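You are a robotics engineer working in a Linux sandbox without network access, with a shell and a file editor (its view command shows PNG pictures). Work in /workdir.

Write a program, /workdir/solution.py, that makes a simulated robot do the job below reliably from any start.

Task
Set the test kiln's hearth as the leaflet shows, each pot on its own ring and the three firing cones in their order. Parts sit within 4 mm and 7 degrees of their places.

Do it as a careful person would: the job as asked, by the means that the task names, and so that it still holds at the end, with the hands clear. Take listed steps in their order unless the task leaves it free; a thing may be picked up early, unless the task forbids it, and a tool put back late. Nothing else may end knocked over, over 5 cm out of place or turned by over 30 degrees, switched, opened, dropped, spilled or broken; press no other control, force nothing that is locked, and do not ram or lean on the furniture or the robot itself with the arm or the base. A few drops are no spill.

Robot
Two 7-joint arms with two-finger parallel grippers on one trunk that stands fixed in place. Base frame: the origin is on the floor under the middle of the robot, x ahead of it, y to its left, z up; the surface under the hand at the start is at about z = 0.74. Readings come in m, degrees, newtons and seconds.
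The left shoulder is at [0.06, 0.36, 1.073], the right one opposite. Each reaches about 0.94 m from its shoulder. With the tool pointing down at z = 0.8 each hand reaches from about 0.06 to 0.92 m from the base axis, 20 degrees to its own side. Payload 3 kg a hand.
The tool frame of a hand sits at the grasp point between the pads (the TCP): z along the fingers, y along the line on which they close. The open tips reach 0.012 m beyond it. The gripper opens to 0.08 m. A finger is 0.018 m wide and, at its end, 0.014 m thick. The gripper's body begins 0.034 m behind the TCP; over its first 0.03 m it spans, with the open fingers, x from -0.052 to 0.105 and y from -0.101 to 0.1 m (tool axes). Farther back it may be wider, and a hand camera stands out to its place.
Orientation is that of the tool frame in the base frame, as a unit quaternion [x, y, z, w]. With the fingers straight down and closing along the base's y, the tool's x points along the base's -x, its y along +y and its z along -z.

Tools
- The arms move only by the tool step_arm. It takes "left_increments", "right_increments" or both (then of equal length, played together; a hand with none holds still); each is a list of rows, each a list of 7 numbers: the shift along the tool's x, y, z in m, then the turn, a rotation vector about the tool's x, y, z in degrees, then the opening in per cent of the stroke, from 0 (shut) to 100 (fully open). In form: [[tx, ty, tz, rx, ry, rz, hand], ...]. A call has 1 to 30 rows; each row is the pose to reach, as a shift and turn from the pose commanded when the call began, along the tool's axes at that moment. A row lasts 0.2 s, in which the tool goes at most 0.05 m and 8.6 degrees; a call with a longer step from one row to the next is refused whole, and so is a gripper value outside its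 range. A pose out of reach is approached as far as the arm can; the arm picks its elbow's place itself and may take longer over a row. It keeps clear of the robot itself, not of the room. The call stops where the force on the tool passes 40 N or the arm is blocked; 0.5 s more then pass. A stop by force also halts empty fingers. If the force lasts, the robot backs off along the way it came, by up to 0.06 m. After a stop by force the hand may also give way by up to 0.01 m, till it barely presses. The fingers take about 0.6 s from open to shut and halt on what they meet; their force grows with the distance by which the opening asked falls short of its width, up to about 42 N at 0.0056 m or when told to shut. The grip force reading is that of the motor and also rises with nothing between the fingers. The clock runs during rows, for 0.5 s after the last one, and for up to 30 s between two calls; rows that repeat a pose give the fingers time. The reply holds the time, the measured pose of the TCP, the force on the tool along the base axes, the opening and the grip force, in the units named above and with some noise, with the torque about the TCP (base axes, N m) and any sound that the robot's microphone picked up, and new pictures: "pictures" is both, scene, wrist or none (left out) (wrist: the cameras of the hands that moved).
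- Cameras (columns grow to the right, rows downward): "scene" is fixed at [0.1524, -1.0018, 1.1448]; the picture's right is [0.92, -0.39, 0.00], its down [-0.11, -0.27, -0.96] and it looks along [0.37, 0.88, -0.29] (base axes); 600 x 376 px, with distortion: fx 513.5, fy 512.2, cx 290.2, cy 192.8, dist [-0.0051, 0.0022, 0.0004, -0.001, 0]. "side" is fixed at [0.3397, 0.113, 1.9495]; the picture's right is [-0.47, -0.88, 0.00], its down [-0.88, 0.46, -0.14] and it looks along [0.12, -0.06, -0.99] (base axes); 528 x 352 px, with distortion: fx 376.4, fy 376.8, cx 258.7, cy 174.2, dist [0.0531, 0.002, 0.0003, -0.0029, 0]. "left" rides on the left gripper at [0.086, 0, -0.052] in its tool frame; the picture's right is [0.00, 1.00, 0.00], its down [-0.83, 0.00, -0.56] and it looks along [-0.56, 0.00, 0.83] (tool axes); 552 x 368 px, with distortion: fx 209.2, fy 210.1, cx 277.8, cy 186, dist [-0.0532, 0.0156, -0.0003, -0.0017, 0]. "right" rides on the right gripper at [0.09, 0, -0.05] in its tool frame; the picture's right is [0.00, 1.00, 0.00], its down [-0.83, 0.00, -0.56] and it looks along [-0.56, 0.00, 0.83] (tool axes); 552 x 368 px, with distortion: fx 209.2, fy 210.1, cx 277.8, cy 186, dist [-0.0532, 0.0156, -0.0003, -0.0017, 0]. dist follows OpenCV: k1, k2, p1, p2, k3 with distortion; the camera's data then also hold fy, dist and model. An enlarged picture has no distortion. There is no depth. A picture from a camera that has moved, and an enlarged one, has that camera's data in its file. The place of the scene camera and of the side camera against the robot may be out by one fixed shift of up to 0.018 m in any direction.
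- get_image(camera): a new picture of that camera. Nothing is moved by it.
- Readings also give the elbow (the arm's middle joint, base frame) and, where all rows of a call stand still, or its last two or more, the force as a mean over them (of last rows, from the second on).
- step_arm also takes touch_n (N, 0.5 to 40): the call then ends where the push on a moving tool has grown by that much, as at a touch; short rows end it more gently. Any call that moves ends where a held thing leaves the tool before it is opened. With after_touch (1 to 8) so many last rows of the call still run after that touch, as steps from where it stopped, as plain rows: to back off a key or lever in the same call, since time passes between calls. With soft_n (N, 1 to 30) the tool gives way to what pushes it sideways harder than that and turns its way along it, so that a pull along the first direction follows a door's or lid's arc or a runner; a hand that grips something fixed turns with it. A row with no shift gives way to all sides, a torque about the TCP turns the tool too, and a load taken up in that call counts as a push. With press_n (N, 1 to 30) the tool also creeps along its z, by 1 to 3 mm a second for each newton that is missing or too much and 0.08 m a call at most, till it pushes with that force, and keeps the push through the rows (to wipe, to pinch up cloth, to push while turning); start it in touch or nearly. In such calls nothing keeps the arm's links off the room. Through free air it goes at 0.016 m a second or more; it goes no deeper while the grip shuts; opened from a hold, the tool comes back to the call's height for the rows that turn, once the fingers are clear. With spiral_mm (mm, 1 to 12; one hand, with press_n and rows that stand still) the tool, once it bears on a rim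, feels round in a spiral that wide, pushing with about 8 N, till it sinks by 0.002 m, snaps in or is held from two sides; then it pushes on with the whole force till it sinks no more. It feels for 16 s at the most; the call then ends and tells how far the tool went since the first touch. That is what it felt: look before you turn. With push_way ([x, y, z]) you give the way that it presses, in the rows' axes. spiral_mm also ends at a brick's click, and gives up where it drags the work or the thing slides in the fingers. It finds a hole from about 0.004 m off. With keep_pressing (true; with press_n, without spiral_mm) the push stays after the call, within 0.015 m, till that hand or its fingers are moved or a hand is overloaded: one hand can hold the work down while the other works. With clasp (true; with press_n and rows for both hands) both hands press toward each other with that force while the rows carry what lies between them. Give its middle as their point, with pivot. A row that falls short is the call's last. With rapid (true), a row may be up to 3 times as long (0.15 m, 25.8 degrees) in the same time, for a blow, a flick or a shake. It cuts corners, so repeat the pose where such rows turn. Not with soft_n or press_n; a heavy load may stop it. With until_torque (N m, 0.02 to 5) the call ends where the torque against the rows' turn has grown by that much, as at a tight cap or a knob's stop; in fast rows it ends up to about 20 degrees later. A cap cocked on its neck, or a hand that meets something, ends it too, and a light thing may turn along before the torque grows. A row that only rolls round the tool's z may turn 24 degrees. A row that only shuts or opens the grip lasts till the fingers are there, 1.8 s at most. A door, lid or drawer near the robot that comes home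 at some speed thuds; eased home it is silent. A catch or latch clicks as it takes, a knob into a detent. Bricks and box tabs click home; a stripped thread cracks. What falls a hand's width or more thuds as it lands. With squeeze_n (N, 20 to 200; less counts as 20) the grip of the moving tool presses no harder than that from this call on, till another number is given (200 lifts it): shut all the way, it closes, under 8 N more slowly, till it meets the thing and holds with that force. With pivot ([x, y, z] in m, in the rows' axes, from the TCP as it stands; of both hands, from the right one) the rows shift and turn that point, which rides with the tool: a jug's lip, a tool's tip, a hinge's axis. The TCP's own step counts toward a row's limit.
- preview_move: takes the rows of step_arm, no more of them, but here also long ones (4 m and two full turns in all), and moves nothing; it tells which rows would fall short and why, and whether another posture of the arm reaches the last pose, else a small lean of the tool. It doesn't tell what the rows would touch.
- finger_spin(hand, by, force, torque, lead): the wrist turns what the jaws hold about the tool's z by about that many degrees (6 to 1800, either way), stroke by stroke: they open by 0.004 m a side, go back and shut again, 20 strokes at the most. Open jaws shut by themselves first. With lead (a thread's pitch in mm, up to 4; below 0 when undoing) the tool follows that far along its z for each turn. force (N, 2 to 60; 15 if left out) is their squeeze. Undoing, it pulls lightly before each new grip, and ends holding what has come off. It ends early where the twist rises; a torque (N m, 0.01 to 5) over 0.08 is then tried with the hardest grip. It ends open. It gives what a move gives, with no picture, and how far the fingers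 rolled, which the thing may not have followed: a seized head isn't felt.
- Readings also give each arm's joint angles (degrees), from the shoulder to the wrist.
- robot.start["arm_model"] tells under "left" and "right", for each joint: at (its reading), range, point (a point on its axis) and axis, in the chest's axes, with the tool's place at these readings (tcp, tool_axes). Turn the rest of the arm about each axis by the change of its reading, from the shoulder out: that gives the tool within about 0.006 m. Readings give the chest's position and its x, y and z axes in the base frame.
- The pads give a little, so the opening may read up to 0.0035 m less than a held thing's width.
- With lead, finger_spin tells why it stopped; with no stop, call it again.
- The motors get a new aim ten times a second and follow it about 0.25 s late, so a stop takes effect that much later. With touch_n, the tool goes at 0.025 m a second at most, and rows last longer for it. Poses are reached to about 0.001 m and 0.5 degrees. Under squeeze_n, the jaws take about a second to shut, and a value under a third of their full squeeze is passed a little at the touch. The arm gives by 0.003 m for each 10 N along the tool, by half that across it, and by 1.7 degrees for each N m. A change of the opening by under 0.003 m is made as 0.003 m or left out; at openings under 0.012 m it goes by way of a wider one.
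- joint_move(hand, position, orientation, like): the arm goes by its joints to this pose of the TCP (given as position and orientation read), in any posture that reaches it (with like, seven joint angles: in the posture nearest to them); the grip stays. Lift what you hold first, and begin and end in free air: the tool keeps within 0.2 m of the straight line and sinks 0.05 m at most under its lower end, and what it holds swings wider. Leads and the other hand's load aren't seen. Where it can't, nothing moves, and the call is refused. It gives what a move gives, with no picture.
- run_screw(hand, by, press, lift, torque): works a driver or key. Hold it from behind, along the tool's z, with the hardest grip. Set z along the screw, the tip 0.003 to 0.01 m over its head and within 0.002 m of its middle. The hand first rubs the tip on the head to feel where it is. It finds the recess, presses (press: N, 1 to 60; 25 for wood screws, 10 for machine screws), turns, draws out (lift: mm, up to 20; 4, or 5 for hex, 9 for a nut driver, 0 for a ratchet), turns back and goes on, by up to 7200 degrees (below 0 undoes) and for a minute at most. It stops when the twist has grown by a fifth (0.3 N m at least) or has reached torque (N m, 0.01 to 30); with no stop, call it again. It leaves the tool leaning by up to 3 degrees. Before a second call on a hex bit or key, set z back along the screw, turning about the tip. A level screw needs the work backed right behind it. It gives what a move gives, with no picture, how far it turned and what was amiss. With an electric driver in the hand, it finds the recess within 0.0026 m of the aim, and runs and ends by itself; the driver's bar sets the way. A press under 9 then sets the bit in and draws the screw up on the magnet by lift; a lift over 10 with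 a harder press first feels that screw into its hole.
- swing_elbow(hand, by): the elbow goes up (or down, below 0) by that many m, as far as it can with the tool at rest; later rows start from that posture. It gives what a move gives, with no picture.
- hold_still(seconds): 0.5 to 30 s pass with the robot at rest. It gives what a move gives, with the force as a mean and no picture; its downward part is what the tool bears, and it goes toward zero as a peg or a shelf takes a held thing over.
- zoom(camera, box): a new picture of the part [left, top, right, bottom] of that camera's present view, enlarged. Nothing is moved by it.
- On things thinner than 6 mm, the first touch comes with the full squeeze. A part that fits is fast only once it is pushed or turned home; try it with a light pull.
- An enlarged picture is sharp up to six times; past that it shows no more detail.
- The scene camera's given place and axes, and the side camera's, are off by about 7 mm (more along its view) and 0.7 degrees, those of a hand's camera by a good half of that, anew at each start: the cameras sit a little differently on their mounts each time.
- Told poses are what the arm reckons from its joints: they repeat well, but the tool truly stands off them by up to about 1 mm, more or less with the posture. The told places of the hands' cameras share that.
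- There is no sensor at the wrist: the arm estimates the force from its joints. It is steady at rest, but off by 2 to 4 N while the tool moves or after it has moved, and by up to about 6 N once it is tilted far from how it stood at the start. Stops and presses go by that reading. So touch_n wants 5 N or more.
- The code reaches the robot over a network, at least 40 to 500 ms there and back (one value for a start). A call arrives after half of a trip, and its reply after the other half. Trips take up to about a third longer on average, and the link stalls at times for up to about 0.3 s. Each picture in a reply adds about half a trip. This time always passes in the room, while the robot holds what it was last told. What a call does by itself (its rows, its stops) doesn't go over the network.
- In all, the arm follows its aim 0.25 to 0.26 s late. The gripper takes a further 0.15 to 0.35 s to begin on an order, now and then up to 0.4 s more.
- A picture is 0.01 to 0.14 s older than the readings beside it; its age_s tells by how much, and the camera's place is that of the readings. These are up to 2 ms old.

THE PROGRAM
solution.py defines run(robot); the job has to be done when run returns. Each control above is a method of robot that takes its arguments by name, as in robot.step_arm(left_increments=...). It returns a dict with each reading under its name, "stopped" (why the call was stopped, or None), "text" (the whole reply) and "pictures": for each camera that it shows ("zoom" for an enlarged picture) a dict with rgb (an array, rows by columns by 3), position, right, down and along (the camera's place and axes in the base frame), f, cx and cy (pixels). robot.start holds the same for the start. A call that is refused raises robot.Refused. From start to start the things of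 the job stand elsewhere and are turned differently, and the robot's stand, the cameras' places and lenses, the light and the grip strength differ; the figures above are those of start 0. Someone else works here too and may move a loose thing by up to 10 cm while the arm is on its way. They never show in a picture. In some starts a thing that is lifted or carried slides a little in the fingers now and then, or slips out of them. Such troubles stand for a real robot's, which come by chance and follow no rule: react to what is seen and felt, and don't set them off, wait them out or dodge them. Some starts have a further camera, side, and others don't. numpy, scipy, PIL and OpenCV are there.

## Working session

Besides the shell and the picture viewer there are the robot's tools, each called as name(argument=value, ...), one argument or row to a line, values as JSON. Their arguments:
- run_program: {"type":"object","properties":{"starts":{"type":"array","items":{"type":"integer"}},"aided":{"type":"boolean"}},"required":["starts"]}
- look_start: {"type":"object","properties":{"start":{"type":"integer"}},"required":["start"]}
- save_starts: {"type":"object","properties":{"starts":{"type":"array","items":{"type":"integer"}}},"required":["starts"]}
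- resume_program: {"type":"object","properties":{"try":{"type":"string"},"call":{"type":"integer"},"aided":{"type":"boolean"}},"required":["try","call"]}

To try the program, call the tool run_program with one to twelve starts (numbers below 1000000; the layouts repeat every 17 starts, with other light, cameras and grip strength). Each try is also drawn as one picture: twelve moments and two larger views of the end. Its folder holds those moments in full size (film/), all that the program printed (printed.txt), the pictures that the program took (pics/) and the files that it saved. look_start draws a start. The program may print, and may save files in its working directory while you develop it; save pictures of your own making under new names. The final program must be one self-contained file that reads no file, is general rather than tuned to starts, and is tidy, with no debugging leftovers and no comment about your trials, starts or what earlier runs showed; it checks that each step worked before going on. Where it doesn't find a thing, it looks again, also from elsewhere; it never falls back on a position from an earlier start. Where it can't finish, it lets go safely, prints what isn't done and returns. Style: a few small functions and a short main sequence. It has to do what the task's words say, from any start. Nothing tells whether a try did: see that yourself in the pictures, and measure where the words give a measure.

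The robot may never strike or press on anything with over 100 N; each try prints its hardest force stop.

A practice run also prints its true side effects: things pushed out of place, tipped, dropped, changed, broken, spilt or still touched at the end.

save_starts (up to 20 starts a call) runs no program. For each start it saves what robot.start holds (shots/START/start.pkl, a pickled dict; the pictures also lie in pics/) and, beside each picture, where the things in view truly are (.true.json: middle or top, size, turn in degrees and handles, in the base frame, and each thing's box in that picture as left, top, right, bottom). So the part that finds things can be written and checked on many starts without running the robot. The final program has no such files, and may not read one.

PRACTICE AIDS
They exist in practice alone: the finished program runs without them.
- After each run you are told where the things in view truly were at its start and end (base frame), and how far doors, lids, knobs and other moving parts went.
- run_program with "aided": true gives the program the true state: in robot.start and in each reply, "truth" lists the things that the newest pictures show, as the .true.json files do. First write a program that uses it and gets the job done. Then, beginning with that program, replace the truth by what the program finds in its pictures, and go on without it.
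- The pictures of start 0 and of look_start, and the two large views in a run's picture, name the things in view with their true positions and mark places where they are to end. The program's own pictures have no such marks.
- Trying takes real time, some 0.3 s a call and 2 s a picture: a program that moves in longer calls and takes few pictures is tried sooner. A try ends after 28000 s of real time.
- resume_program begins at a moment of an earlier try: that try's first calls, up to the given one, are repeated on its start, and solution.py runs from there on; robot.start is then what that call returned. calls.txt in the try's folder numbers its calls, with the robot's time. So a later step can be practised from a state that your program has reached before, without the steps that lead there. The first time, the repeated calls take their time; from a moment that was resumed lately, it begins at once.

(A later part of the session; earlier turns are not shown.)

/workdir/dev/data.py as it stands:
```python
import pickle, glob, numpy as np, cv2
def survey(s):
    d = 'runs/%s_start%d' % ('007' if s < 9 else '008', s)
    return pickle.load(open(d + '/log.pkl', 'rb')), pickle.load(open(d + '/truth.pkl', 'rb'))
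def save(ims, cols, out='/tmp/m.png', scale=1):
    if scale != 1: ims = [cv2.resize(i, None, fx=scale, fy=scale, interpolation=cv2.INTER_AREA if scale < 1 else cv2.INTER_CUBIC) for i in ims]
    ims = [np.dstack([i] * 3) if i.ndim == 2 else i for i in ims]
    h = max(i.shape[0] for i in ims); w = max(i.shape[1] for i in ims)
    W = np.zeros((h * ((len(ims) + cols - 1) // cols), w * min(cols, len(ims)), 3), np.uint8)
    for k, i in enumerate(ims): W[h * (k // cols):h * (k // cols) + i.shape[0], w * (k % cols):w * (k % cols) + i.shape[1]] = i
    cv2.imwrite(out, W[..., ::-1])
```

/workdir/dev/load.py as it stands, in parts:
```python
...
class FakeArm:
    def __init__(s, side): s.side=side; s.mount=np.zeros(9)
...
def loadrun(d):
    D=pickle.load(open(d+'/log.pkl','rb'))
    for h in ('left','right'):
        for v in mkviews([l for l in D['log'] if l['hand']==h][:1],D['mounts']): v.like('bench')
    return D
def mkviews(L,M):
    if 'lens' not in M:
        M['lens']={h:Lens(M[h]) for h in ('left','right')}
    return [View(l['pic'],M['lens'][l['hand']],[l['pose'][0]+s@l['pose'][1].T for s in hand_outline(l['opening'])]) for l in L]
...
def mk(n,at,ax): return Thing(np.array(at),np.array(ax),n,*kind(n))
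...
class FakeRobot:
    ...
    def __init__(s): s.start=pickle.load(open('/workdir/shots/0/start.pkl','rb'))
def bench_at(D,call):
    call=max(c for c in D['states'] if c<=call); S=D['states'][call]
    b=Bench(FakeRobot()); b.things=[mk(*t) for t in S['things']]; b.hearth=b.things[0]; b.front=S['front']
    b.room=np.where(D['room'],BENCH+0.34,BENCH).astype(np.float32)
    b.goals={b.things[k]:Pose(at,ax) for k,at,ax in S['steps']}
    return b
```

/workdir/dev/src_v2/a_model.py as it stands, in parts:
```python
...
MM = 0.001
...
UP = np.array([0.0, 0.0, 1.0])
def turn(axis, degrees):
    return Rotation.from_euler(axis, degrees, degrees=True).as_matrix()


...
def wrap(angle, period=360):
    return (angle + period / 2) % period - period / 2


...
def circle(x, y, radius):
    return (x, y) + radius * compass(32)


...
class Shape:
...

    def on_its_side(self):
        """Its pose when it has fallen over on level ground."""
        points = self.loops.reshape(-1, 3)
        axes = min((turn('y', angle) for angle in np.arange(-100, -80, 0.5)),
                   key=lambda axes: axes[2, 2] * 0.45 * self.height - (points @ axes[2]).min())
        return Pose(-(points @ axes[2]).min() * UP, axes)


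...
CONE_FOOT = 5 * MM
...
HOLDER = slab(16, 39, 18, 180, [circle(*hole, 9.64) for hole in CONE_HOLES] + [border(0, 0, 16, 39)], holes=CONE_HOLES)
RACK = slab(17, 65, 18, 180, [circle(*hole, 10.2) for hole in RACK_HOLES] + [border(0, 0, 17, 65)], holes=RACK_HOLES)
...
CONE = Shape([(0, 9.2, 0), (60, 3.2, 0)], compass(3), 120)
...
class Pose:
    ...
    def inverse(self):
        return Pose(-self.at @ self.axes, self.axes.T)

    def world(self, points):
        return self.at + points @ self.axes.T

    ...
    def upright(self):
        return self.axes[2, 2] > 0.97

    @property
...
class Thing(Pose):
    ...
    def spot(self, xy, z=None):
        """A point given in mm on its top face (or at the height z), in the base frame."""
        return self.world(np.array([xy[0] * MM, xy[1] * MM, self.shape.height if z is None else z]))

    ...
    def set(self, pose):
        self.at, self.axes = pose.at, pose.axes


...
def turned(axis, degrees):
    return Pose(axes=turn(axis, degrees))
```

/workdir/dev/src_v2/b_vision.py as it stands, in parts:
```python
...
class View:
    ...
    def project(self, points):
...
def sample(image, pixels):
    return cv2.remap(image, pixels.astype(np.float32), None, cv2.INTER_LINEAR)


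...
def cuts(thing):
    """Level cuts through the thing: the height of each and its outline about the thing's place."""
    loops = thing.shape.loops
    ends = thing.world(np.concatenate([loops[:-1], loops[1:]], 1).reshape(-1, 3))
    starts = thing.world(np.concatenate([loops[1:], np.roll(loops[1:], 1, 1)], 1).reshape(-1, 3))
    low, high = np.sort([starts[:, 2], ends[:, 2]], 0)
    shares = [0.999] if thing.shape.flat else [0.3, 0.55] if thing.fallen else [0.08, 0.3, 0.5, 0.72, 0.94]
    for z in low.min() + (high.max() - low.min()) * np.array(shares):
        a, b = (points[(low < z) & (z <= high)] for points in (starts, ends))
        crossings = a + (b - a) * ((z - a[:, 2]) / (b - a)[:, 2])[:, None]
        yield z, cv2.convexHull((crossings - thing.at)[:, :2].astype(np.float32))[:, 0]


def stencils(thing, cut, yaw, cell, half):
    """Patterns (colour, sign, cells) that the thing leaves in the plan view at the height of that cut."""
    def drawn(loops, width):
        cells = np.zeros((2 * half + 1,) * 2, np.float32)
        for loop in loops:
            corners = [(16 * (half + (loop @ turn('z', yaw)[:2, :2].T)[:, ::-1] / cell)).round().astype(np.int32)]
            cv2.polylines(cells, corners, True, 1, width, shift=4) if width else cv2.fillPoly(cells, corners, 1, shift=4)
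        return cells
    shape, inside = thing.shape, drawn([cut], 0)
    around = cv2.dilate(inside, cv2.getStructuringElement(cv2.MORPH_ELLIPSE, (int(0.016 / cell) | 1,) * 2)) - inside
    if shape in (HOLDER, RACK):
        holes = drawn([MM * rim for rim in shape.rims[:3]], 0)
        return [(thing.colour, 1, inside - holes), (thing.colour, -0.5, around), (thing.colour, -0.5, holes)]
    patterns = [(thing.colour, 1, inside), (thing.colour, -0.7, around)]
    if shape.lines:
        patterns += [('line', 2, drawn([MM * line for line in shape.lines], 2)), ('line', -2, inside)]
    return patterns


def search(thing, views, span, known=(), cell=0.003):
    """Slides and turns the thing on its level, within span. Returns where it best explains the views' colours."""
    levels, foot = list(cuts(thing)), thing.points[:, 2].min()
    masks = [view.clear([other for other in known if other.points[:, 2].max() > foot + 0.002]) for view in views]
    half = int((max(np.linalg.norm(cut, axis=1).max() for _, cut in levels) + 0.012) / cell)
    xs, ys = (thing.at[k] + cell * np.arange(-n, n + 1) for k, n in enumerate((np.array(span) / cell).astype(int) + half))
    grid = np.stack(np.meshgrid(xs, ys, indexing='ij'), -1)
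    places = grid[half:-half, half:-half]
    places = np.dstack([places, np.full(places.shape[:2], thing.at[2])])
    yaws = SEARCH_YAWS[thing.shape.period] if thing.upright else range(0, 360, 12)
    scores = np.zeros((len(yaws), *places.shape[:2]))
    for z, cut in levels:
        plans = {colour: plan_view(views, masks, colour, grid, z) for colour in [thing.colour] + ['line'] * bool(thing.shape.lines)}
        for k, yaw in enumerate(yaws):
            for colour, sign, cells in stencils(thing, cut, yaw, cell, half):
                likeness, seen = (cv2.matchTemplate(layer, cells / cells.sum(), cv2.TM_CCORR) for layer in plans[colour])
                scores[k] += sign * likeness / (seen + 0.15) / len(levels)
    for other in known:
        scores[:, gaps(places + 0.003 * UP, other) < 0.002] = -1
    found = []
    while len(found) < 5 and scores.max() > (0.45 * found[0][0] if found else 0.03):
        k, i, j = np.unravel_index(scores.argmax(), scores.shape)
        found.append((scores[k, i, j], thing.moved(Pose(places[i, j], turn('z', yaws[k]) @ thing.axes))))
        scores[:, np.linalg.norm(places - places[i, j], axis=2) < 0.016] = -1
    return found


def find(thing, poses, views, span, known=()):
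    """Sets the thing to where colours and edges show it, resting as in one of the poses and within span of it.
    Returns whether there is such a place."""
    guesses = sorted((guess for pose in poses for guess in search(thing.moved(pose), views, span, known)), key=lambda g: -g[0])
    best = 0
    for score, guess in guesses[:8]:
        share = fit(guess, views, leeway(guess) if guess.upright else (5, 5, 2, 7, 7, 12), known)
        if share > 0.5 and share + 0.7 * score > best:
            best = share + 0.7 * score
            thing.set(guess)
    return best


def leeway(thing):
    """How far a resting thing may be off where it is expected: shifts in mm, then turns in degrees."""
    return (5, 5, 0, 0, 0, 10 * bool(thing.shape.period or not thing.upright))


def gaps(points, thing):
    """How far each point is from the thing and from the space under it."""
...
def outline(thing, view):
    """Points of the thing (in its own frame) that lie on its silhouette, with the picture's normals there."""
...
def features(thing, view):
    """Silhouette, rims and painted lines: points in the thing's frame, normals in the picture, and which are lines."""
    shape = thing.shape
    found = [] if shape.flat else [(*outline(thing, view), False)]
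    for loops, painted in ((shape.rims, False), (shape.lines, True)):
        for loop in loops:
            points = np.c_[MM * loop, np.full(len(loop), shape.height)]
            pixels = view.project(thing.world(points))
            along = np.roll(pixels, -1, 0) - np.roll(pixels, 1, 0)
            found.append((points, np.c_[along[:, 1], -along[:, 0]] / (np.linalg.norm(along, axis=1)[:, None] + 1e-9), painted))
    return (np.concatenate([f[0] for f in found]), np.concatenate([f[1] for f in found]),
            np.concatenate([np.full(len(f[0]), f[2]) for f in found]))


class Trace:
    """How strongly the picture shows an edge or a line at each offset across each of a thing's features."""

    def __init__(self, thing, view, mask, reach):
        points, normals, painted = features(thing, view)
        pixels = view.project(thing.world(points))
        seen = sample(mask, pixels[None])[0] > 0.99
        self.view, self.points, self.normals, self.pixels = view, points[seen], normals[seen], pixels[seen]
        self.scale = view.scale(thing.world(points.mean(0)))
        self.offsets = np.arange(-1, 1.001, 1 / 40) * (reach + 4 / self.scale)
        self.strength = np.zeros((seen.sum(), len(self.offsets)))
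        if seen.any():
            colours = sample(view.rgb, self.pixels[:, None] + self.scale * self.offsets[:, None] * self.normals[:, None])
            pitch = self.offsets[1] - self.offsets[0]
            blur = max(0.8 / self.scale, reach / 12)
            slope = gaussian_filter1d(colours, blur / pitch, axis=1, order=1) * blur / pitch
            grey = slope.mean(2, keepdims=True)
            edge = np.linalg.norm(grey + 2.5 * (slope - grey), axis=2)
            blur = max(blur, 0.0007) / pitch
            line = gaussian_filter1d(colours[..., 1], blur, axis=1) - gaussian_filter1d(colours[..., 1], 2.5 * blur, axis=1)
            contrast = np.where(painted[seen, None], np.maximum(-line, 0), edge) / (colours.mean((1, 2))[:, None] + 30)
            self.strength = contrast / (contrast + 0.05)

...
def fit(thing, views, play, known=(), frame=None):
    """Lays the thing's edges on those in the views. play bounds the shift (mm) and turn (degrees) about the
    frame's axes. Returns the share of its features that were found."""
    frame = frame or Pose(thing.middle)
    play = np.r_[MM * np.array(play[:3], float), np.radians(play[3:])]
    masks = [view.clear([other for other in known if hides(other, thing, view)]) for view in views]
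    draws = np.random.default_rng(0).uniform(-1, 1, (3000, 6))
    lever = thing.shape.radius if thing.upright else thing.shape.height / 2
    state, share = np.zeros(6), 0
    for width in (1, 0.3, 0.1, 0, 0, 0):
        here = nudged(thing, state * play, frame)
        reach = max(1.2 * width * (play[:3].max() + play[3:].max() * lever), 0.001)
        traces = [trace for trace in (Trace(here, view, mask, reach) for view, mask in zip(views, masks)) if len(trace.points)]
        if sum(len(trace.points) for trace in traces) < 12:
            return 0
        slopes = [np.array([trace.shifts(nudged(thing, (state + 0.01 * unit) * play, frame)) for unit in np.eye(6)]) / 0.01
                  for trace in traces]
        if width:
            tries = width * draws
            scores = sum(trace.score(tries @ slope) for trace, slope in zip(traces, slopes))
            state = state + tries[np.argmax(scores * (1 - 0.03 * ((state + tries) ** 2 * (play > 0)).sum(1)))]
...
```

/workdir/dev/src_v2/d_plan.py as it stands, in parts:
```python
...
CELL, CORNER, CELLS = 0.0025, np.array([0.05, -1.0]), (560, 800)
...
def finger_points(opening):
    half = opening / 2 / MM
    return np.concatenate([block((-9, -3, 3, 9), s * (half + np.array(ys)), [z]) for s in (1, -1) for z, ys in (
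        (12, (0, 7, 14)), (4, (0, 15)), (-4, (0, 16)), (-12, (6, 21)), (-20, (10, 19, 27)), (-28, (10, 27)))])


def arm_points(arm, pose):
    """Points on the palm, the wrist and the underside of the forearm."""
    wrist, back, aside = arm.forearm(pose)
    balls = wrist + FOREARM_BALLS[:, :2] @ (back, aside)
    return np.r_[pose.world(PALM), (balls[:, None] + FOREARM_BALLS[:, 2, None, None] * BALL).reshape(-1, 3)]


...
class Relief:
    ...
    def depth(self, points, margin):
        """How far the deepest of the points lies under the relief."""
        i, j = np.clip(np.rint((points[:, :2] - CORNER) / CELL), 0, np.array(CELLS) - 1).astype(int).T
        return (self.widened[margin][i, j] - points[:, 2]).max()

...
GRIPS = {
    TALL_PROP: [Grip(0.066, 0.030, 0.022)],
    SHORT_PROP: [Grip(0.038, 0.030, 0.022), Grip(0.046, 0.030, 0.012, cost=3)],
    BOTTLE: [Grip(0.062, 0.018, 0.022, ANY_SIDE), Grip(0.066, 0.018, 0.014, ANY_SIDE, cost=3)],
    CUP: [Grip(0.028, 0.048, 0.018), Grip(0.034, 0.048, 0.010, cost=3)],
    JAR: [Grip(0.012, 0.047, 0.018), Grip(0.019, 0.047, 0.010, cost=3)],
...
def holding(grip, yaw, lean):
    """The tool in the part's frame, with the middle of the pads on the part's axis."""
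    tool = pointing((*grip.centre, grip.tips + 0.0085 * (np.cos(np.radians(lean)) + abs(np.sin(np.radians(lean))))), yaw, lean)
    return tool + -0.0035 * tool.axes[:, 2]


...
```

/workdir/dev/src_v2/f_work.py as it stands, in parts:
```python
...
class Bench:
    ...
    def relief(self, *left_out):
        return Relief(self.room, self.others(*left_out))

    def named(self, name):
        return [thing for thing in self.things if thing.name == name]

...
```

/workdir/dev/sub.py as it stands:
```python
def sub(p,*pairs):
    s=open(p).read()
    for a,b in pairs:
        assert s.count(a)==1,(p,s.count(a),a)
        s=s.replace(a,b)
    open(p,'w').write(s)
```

View /tmp/m.png

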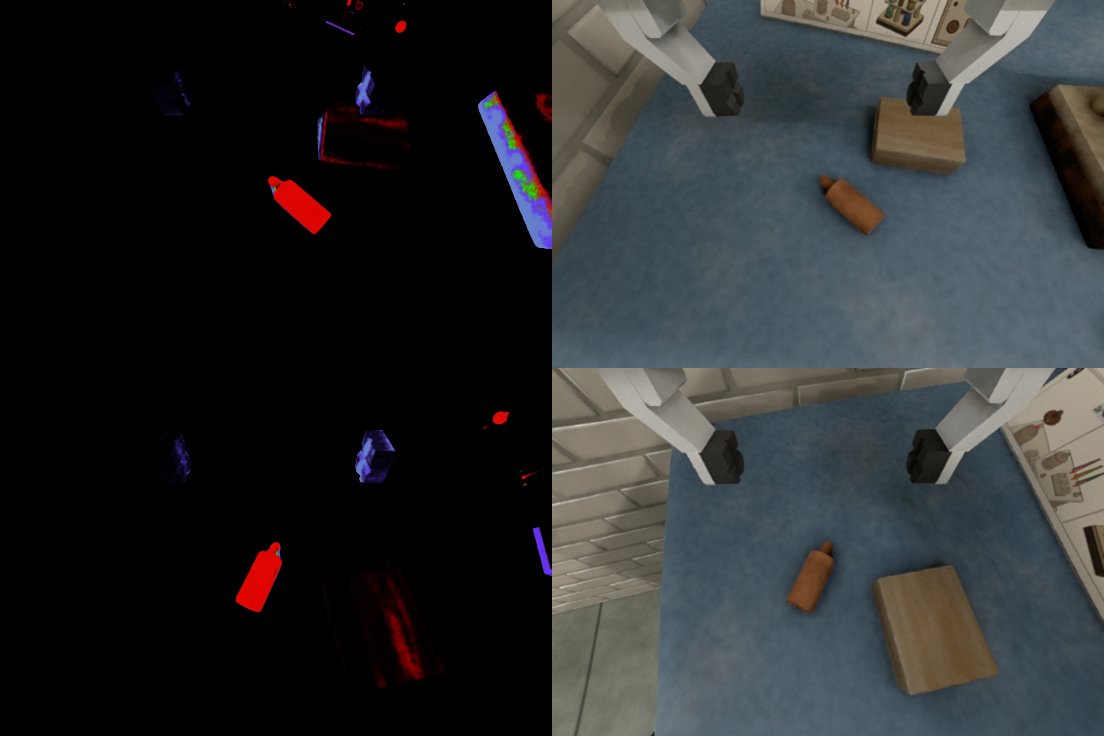

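```bash
cd /workdir && grep -h -A3 "holder" runs/01[78]_start6/trace.txt | cut -c1-150 | head -20; cat > /tmp/a.py <<'E'
import sys; sys.path.insert(0,'/workdir/dev')
from load import *
D=loadrun('/workdir/runs/022_start108'); b=bench_at(D,47)
t=b.named('cone holder')[0]; g=b.goals[t]
rel=b.relief(t)
H=rel.widened[0.003]; im=cv2.applyColorMap(np.clip((H-0.73)/0.13*255,0,255).astype(np.uint8),cv2.COLORMAP_TURBO)
S=6; im=cv2.resize(im,None,fx=S,fy=S,interpolation=cv2.INTER_NEAREST)
px=lambda p: tuple((((p[:2]-CORNER)/CELL+0.5)*S)[::-1].astype(int).tolist())
for p in t.points: cv2.circle(im,px(p),2,(255,255,255),-1)
for arm in b.arms[:1]:
  for grip in GRIPS[HOLDER]:
    for lean in (0,8,16,-12):
      for a in (0,180):
        pose=t@turned('z',a)@holding(grip,grip.yaws[0],lean)
        body,f=arm_points(arm,pose),pose.world(finger_points(grip.width+grip.spare))
        print(grip.width,grip.centre,lean,a,'%.1f %.1f'%(1000*rel.depth(body,0.003),1000*rel.depth(f,0.003)))
        if grip.width>0.07 and lean==0 and a==0:
            for p in np.r_[body,f]:
                if p[2]<0.83: cv2.circle(im,px(p),2,(0,0,255) if rel.depth(p[None],0.003)>-0.004 else (0,0,0),-1)
c=px(t.at); cv2.imwrite('/tmp/m.png',im[c[1]-350:c[1]+350,c[0]-500:c[0]+500][::-1,::-1])
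E
OMP_NUM_THREADS=1 python3 /tmp/a.py
```

```text
60 set_aside cone holder
60 transfer cone holder [0.656 0.07  0.74 ] -> [-160.7, -380.0, -0.0]
62 take right cost 17.6 grip 1 pick [  0.  -0. 169.] place -0.0
67   fit cone holder  share 1.00 moved [0.7, 0.5, 0.0] tilt 0.0 dyaw -0.1 z 0.7400 
70   shut 0.0774 27.8 [0.3, 1.2, 0.3]
74   fit cone holder held share 1.00 moved [0.8, 0.8, -0.2] tilt 0.4 dyaw -0.0 z 0.7538 
79   fit cone holder  share 1.00 moved [-0.8, -0.1, 0.0] tilt 0.0 dyaw 0.3 z 0.7400 
79 set_aside lid
79 transfer lid [ 0.81  -0.399  0.74 ] -> [-160.0, -480.0, -0.0]
82 take right cost 2.5 grip 0 pick [  0.  -0. -45.] place 30.0
--
378 transfer cone holder [ 0.624 -0.38   0.74 ] -> [0.0, -40.0, 204.0]
382 take right cost 3.7 grip 0 pick [ 0. -0. 80.] place 90.0
386   fit cone holder  share 1.00 moved [0.4, -0.2, 0.0] tilt 0.0 dyaw 0.0 z 0.7400 
389   shut 0.0315 28.1 [0.8, 1.1, 0.1]
392   fit cone holder held share 1.00 moved [0.2, 0.5, 0.6] tilt 0.1 dyaw -0.3 z 0.9591 
397   fit cone holder  share 0.99 moved [0.2, -0.2, 0.0] tilt 0.0 dyaw 0.2 z 0.9440 
397 transfer jar [ 0.719 -0.492  0.74 ] -> [-22.0, 50.0, 204.0]
399 take right cost 2.1 grip 0 pick [  8. -14.  30.] place 60.0
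403   fit jar  share 1.00 moved [-0.5, 0.1, 0.0] tilt 0.0 dyaw 0.0 z 0.7400 ('err', [-0.1, 0.5, 0.0], 0, '')
0.0315 (0, 0) 0 0 55.7 35.0
0.0315 (0, 0) 0 180 55.7 35.0
0.0315 (0, 0) 8 0 53.2 35.1
0.0315 (0, 0) 8 180 56.8 35.1
0.0315 (0, 0) 16 0 48.0 35.1
0.0315 (0, 0) 16 180 58.7 35.1
0.0315 (0, 0) -12 0 57.6 35.1
0.0315 (0, 0) -12 180 49.5 35.1
0.078 (0, 0) 0 0 49.7 -9.0
0.078 (0, 0) 0 180 10.0 -9.0
0.078 (0, 0) 8 0 62.3 -8.9
0.078 (0, 0) 8 180 -1.6 -8.9
0.078 (0, 0) 16 0 72.9 -8.9
0.078 (0, 0) 16 180 14.5 -7.3
0.078 (0, 0) -12 0 29.0 -8.9
0.078 (0, 0) -12 180 14.6 -8.9
0.0315 (0, 0) 0 0 51.7 31.0
0.0315 (0, 0) 0 180 51.7 31.0
0.0315 (0, 0) 8 0 49.2 31.1
0.0315 (0, 0) 8 180 52.8 31.1
0.0315 (0, 0) 16 0 44.0 31.1
0.0315 (0, 0) 16 180 54.7 31.1
0.0315 (0, 0) -12 0 53.6 31.1
0.0315 (0, 0) -12 180 45.5 31.1
0.0315 (0, 0.022) 0 0 51.7 31.0
0.0315 (0, 0.022) 0 180 33.0 31.0
0.0315 (0, 0.022) 8 0 51.0 31.1
0.0315 (0, 0.022) 8 180 54.6 31.1
0.0315 (0, 0.022) 16 0 51.1 31.1
0.0315 (0, 0.022) 16 180 58.3 31.1
0.0315 (0, 0.022) -12 0 48.2 31.1
0.0315 (0, 0.022) -12 180 -10.4 31.1
0.0315 (0, -0.022) 0 0 33.0 31.0
0.0315 (0, -0.022) 0 180 51.7 31.0
0.0315 (0, -0.022) 8 0 28.6 31.1
0.0315 (0, -0.022) 8 180 51.0 31.1
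0.0315 (0, -0.022) 16 0 36.7 31.1
0.0315 (0, -0.022) 16 180 50.4 31.1
0.0315 (0, -0.022) -12 0 56.3 31.1
0.0315 (0, -0.022) -12 180 50.9 31.1
```

View /tmp/m.png

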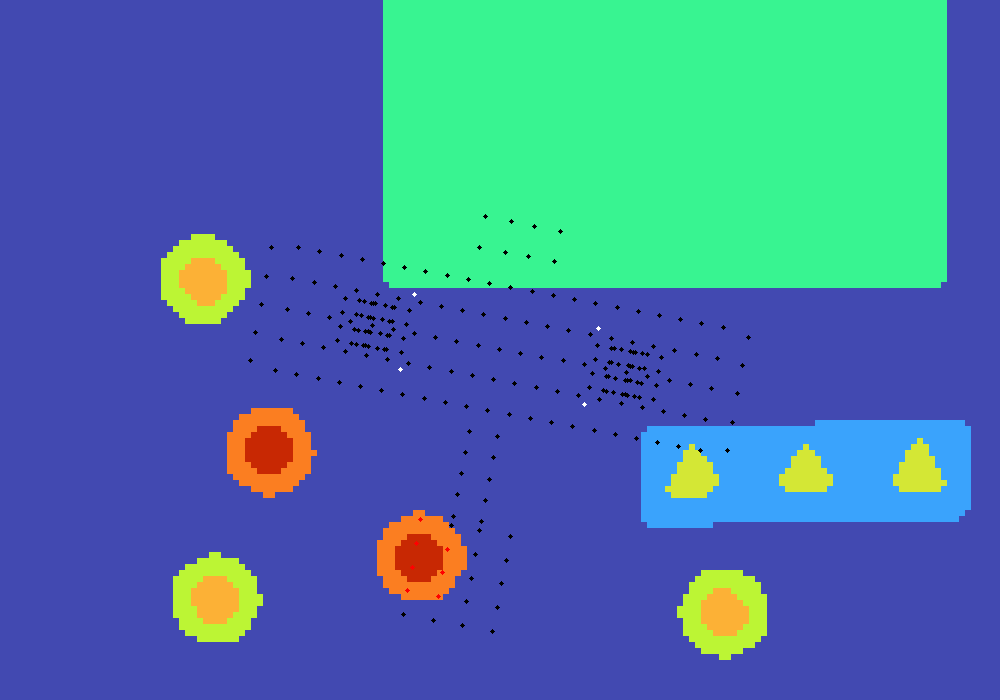

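```bash
cd /workdir && cat dev/sub.py; cat dev/t10.py | head -60; cat dev/t6.py
```

```text
def sub(p,*pairs):
    s=open(p).read()
    for a,b in pairs:
        assert s.count(a)==1,(p,s.count(a),a)
        s=s.replace(a,b)
    open(p,'w').write(s)
from load import *
import time
S=pickle.load(open('dev/surveys.pkl','rb')); ims=[]
class R: pass
r=R(); r.start=pickle.load(open('shots/0/start.pkl','rb'))
for s in map(int,sys.argv[1:]):
    t0=time.time(); D=S[s]; V=mkviews(D['log'],D['mounts']); W=world_of(s); b=Bench(r); b.hearth=W[0]; b.things=W; W[-1].name='cone holder'
    b.things += [Thing(t.at - STAND.height * UP, t.axes, 'stand', STAND) for t in W[1:3]]
    b.things += [cone_in(*b.named('rack'), c, V) for c in ('pink', 'yellow', 'green')]
    b.room,b.front=room_heights(V,b.things); b.steps=leaflet(b); line='%d front %.3f '%(s,b.front-b.hearth.at[0])
    im=(np.clip((b.relief().widened[0.003]-0.72)*800,0,255)).astype(np.uint8); im=np.dstack([im]*3)
    def tr(t,g):
        global line
        line+='[aside %s %s] '%(t.name,np.round((g.at-t.at)[:2],2)); a,c=[tuple(int(v) for v in ((p.at[:2]-CORNER)/CELL)[::-1]) for p in (t,g)]; cv2.arrowedLine(im,a,c,(255,0,0),2); t.set(g)
    b.transfer=tr; b.make_room()
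    for st in b.steps:
        t=st.thing
        if t.shape in GRIPS:
            P=plans(b.arms,b.relief(t),t,st.goal)
            if not P or P[0].cost>6: line+="%s %s; "%(t.name,(round(P[0].cost),GRIPS[t.shape].index(P[0].grip)) if P else "NONE")
        else:
            P=shelf_plans(b.arm_for(t),b.room,b.others(t),t,st.goal)
            line+='%s %s; '%(t.name[:3],(round(P[0].cost),P[0].slant,round(P[0].hold.at[0]*1000),round((abs(t.at[1]-b.hearth.at[1])-.214)*1000)) if P else 'NONE')
        t.set(st.goal)
    print(line,round(time.time()-t0),flush=True); cv2.imwrite('/tmp/rel%02d.png'%s,im[::-1,::-1,::-1][60:-60,80:-80])
from load import *
import time
S=pickle.load(open('dev/surveys.pkl','rb')); W={}
LIST=[('three-ring shelf',MIDDLE_SHELF,'white',0.035),('top shelf',TOP_SHELF,'white',0.035)]+[(c+' cup',CUP,c,0) for c in ('yellow','red','white')]+[(c+' bottle',BOTTLE,c,0) for c in ('green','blue','black')]+[('short prop',SHORT_PROP,'brown',0)]*3+[('jar',JAR,'brown',0)]+[('tall prop',TALL_PROP,'tan',0)]*3+[('lid',LID,'brown',0),('rack',RACK,'tan',0),('holder',HOLDER,'brick',0)]
for s in map(int,sys.argv[1:]):
    D=S[s]; V=mkviews(D['log'],D['mounts']); T=from_truth(D['truth']); t0=time.time()
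    line='%d '%s
    H=Thing(*D['hearth'],'hearth',HEARTH,'brick'); known=[H]
    for n,sh,c,z in LIST:
        t=part(n,sh,c); sc=find(t,[Pose(H.at+(0,0,z))],V,(0.27,0.68),known)
        line+='%s %.2f'%(n[:3],sc)
        if not sc: line+='[MISSING] '; continue
        known.append(t)
        m=[o for o in T if o.shape is sh and o.colour==c]
        if m:
            o=min(m,key=lambda o:np.linalg.norm(o.at-t.at)); e=np.linalg.norm(o.at-t.at)*1000; dy=wrap(o.yaw-t.yaw,sh.period) if sh.period else 0
            if e>2 or abs(dy)>4: line+='[!! %.1f,%d]'%(e,dy)
        line+=' '
    print(line,round(time.time()-t0),flush=True)
if len(sys.argv)==2: save([draw(v,known,scale=1.5) for v in V[2:6]],2)
```

```bash
cd /workdir && cat > /tmp/e.py <<'E'
import sys; sys.path.insert(0,'/workdir/dev')
from sub import sub
sub('src/a_model.py',
('''    def on_its_side(self):
        """Its pose when it has fallen over on level ground."""
        points = self.loops.reshape(-1, 3)
        axes = min((turn('y', angle) for angle in np.arange(-100, -80, 0.5)),
                   key=lambda axes: axes[2, 2] * 0.45 * self.height - (points @ axes[2]).min())
        return Pose(-(points @ axes[2]).min() * UP, axes)
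''','''    def tilted(self, degrees):
        """Its pose on level ground when it is tipped by that much, with its middle over the origin."""
        axes = turn('y', -degrees)
        return Pose(-axes[:, 2] * (1, 1, 0) * self.height / 2 - (self.loops @ axes[2]).min() * UP, axes)
'''),
('''        return self.axes[2, 2] > 0.97
''','''        return self.axes[2, 2] > 0.99
'''))
sub('src/b_vision.py',
('''    ends = thing.world(np.concatenate([loops[:-1], loops[1:]], 1).reshape(-1, 3))
    starts = thing.world(np.concatenate([loops[1:], np.roll(loops[1:], 1, 1)], 1).reshape(-1, 3))
''','''    starts, ends = (thing.world(np.r_[along, around].reshape(-1, 3))
                    for along, around in ((loops[:-1], loops), (loops[1:], np.roll(loops, 1, 1))))
'''),
('''    shares = [0.999] if thing.shape.flat else [0.3, 0.55] if thing.fallen else [0.08, 0.3, 0.5, 0.72, 0.94]
''','''    shares = [0.999] if thing.shape.flat and thing.upright else [0.08, 0.3, 0.5, 0.72, 0.94]
'''),
('''    if shape in (HOLDER, RACK):
''','''    if shape in (HOLDER, RACK) and thing.upright:
'''),
('''    levels, foot = list(cuts(thing)), thing.points[:, 2].min()
''','''    levels, foot = list(cuts(thing)), thing.points[:, 2].min()
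    known = [other for other in known if not (thing.shape is CONE and other.shape.holes)]
'''),
('''    for score, guess in guesses[:8]:
        share = fit(guess, views, leeway(guess) if guess.upright else (5, 5, 2, 7, 7, 12), known)
        if share > 0.5 and share + 0.7 * score > best:
            best = share + 0.7 * score
            thing.set(guess)
    return best
''','''    for score, guess in guesses[:6 + len(poses)]:
        merit = 0.7 * score + 0.1 * guess.upright
        share = fit(guess, views, leeway(guess) if guess.upright else (5, 5, 4, 10, 10, 10), known)
        if share > 0.55 and merit + share > best:
            best = merit + share
            thing.set(guess)
    return best
'''),
('''    found = [] if shape.flat else [(*outline(thing, view), False)]
    for loops, painted in ((shape.rims, False), (shape.lines, True)):
        for loop in loops:
            points = np.c_[MM * loop, np.full(len(loop), shape.height)]
            pixels = view.project(thing.world(points))
            along = np.roll(pixels, -1, 0) - np.roll(pixels, 1, 0)
            found.append((points, np.c_[along[:, 1], -along[:, 0]] / (np.linalg.norm(along, axis=1)[:, None] + 1e-9), painted))
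''','''    found = [] if shape.flat and thing.upright else [(*outline(thing, view), False)]
    loops = [(np.c_[MM * loop, np.full(len(loop), shape.height)], k >= len(shape.rims)) for k, loop in enumerate([*shape.rims, *shape.lines])]
    seen_from = thing.inverse().world(view.eye)[2]
    for points, painted in loops if seen_from > shape.height else [(shape.loops[0], False)] * (seen_from < 0 and not shape.period):
        pixels = view.project(thing.world(points))
        along = np.roll(pixels, -1, 0) - np.roll(pixels, 1, 0)
        found.append((points, np.c_[along[:, 1], -along[:, 0]] / (np.linalg.norm(along, axis=1)[:, None] + 1e-9), painted))
'''),
('''    def __init__(self, thing, view, mask, reach):
''','''    def __init__(self, thing, view, mask, reach, floor=0):
'''),
('''        seen = sample(mask, pixels[None])[0] > 0.99
''','''        seen = (sample(mask, pixels[None])[0] > 0.99) & (thing.world(points)[:, 2] > floor)
'''),
('''    draws = np.random''','''    floor = max((other.spot((0, 0))[2] - 0.001 for other in known if other.shape.holes and not gaps(thing.at, other)), default=0)
    draws = np.random'''),
('''Trace(here, view, mask, reach) for''','''Trace(here, view, mask, reach, floor) for'''))
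E
python3 /tmp/e.py && cat > /tmp/a.py <<'E'
import sys; sys.path.insert(0,'/workdir/dev')
from load import *
# cone dimensions: free the height on the inspection and take pictures
for d in sorted(glob.glob('/workdir/runs/02[12]_start*'))[:9]:
    D=loadrun(d); out=[]
    for l in D['log']:
        for f in l.get('fits',[]):
            if f['name'].endswith(' cone') and not f['play'][2]:
                v=mkviews([l],D['mounts']); t=mk(f['name'],*f['before']); K=[mk(*k) for k in f['known']]
                hold=min((k for k in K if k.shape in (RACK,HOLDER)),key=lambda k:np.linalg.norm(k.at-t.at))
                hole=min((hold.spot(h,CONE_FOOT) for h in hold.shape.holes),key=lambda p:np.linalg.norm(p-t.at))
                t.at=hole.copy(); s0=fit(t,v,(5,5,0,0,0,10),K); e0=t.at-hole; y0=wrap(t.yaw-hold.yaw,120)
                t.at=hole.copy(); s=fit(t,v,(3,3,5,0,0,10),K)
                out.append('%s%s %.2f %s %.0f|%.2f %s'%(f['name'][0],hold.name[0],s0,np.round(e0[:2]*1000,1),y0,s,np.round((t.at-hole)*1000,1)))
    print(d[-8:],'; '.join(out))
E
OMP_NUM_THREADS=1 python3 /tmp/a.py
```

```text
_start12 pr 1.00 [-0.2 -0.1] -0|1.00 [-0.3 -0.1  0. ]; pc 1.00 [-0.8 -0.4] -3|1.00 [-0.4 -0.  -0.4]; pc 1.00 [-0.6 -0.1] -3|1.00 [-0.5  0.1 -0.2]; pc 1.00 [ 0.  -0.2] -1|1.00 [ 0.  -0.1 -0.1]; yr 1.00 [ 0.  -0.1] -1|1.00 [-0.   0.1 -0.2]; yc 1.00 [ 0.  -0.8] 3|1.00 [ 0.  -0.1 -0.6]; gr 1.00 [0.  0.1] -1|1.00 [-0.3  0.3  0.3]; gc 1.00 [-1.3 -0.6] -1|1.00 [-1.3 -0.3 -0.2]; pc 1.00 [-0.2  0.2] 2|1.00 [-0.4  0.1  0.2]; yc 1.00 [-0.1 -0.4] 1|1.00 [-0.3 -0.5  0.4]; gc 1.00 [-1.2 -0.4] 0|1.00 [-0.9 -0.4 -0.4]
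_start15 pr 1.00 [-0. -0.] 1|1.00 [-0.  -0.2  0.2]; pc 1.00 [ 0.1 -0.2] -2|1.00 [ 0.1 -0.5  0.2]; yr 1.00 [-0.2 -0.4] 0|1.00 [-0.2 -0.1 -0.3]; yc 1.00 [ 0.5 -0.3] 1|1.00 [ 0.5 -0.3  0.1]; gr 1.00 [-0.2 -0.2] 0|1.00 [-0.2 -0.2 -0.1]; gc 1.00 [0.7 0.2] -0|1.00 [0.7 0.  0.2]; pc 1.00 [-0.  0.] 1|1.00 [-0.1 -0.   0. ]; yc 1.00 [0.1 0.2] 0|1.00 [-0.3  0.2  0.7]; gc 1.00 [0.4 0.5] -1|1.00 [-0.   0.5  0.8]
1_start4 pr 1.00 [-0.2  0. ] 2|1.00 [-0.5 -0.2  0.2]; pc 1.00 [-0. -0.] -1|1.00 [ 0.  -0.1  0. ]; yr 1.00 [ 0.  -0.1] 1|1.00 [-0.2  0.1  0.2]; yc 1.00 [ 0.  -0.6] 3|1.00 [ 0.  -0.2 -0.3]; gr 1.00 [-0.3  0.4] 1|1.00 [-0.2  0.4 -0. ]; gc 1.00 [-0.  -1.4] 4|1.00 [ 0.  -0.3 -0.5]; pc 1.00 [ 0.5 -0.1] -0|1.00 [ 0.1 -0.3  0.7]; yc 1.00 [0.1 0. ] 3|1.00 [-0.3 -0.   0.8]; gc 1.00 [ 0.  -1.5] 2|1.00 [-0.2 -1.5  0.3]
1_start9 pr 1.00 [0.1 0.2] 1|1.00 [ 0.1 -0.1  0.3]; pc 1.00 [-0.2  0.5] 1|1.00 [-0.2 -0.3  0.7]; pc 1.00 [-0.3  0.5] 1|1.00 [-0.3  0.2  0.3]; pc 1.00 [-0.5 -0.1] 1|1.00 [-0.5 -0.1 -0. ]; yr 1.00 [-0.1  0.2] 1|1.00 [-0.1  0.1  0.1]; yc 1.00 [-0.1  0.5] -2|1.00 [-0.1 -0.5  1.1]; gr 1.00 [-0.1  0.3] -2|1.00 [-0.  -0.3  0.6]; gc 0.97 [-0.   0.5] -2|1.00 [-0.  -0.1  0.7]; pc 1.00 [-0.2 -0.3] 1|1.00 [-0.3 -0.4  0.2]; yc 1.00 [-0.1  0.5] 0|1.00 [-0.4  0.4  0.7]; gc 1.00 [0.1 0.8] -0|1.00 [-0.1  0.8  0.3]
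start102 pr 1.00 [-0.   0.2] -2|1.00 [-0.5 -0.2  0.4]; pc 1.00 [-0.1 -0. ] 1|1.00 [-0.2 -0.1  0.1]; pc 1.00 [0.  0.1] 0|1.00 [ 0.  -0.   0.1]; pc 1.00 [0.3 0.5] -1|1.00 [0.3 0.2 0.4]; yr 1.00 [ 0.2 -0.2] 0|1.00 [-0.2 -0.1  0.5]; yc 1.00 [0.5 0.7] 1|1.00 [0.5 0.1 0.6]; gr 1.00 [ 0.3 -0. ] 1|1.00 [-0.1  0.1  0.3]; gc 1.00 [-0.  -0.7] 2|1.00 [-0.  -0.3 -0.3]; gc 1.00 [-0.3 -0.5] 2|1.00 [-0.3 -0.2 -0.2]; gc 1.00 [0.2 0.4] -3|1.00 [ 0.2 -0.3  0.6]; pc 1.00 [0.2 0.8] -1|1.00 [-0.1  0.7  0.5]; yc 1.00 [0.7 0.7] 0|1.00 [0.  0.6 1.2]; gc 1.00 [0. 0.] -0|1.00 [-0.2  0.1  0.5]
start103 pr 1.00 [0.7 0. ] -3|1.00 [-0.5  0.3  1.2]; pc 1.00 [0.6 0.1] 58|1.00 [-0.   0.4  0.7]; yr 1.00 [ 0.4 -0.3] -2|1.00 [-0.2 -0.1  0.4]; yc 1.00 [-0.   0.9] 56|1.00 [-0.1 -0.3  0.8]; gr 1.00 [0.2 0. ] -0|1.00 [0.  0.1 0.2]; gc 1.00 [-0.9  0.7] -59|1.00 [-1.   0.1  0.6]; pc 1.00 [-0.1 -0.1] -59|1.00 [-0.1 -0.1 -0.1]; yc 1.00 [0.1 1. ] -57|1.00 [-0.4  0.9  0.9]; gc 1.00 [-0.8  0.7] 59|1.00 [-0.7  0.7 -0.1]
start104 pr 1.00 [0.1 0.1] -1|1.00 [-0.8 -0.5  0.7]; pc 1.00 [ 0.5 -0.2] -0|1.00 [ 0.1 -0.5  0.3]; pc 1.00 [ 0.5 -0.4] 5|1.00 [ 0.5 -0.1 -0.2]; pc 1.00 [-0.1  0.3] -1|0.97 [-0.1 -0.2  0.4]; yr 1.00 [ 0.2 -0.3] -1|1.00 [-0.4  0.   0.6]; yc 1.00 [ 0.1 -0.6] 3|1.00 [ 0.1 -0.2 -0.4]; gr 1.00 [0.2 0. ] -2|1.00 [-0.3  0.2  0.4]; gc 1.00 [-0.   0.9] -1|1.00 [-0.   0.1  0.7]; pc 1.00 [-0.1  0.5] 1|1.00 [-0.4  0.4  0.4]; yc 1.00 [ 0.  -0.4] 1|1.00 [-0.3 -0.5  0.6]; gc 1.00 [-0.   0.9] 0|1.00 [-0.2  0.9  0.2]
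start105 pr 1.00 [0.4 0.2] -1|1.00 [-0.2 -0.   0.6]; pc 1.00 [ 0.3 -0.8] -1|1.00 [0.3 0.1 0.9]; yr 1.00 [ 0.  -0.3] -1|1.00 [-0.3 -0.4  0.2]; yc 1.00 [-0.4 -1. ] -0|1.00 [-0.5 -0.1  0.7]; gr 1.00 [0.4 0.1] -1|1.00 [-0.  -0.   0.4]; gc 0.97 [ 0.2 -0. ] 1|0.96 [0.2 0.4 0.5]; pc 1.00 [ 0.2 -0.8] 0|1.00 [ 0.3 -0.7 -0.1]; yc 1.00 [-0.5 -1. ] 1|1.00 [ 0.2 -0.7 -0.6]; gc 1.00 [ 0.  -0.2] 1|1.00 [-0.1 -0.2  0.1]
start106 
```

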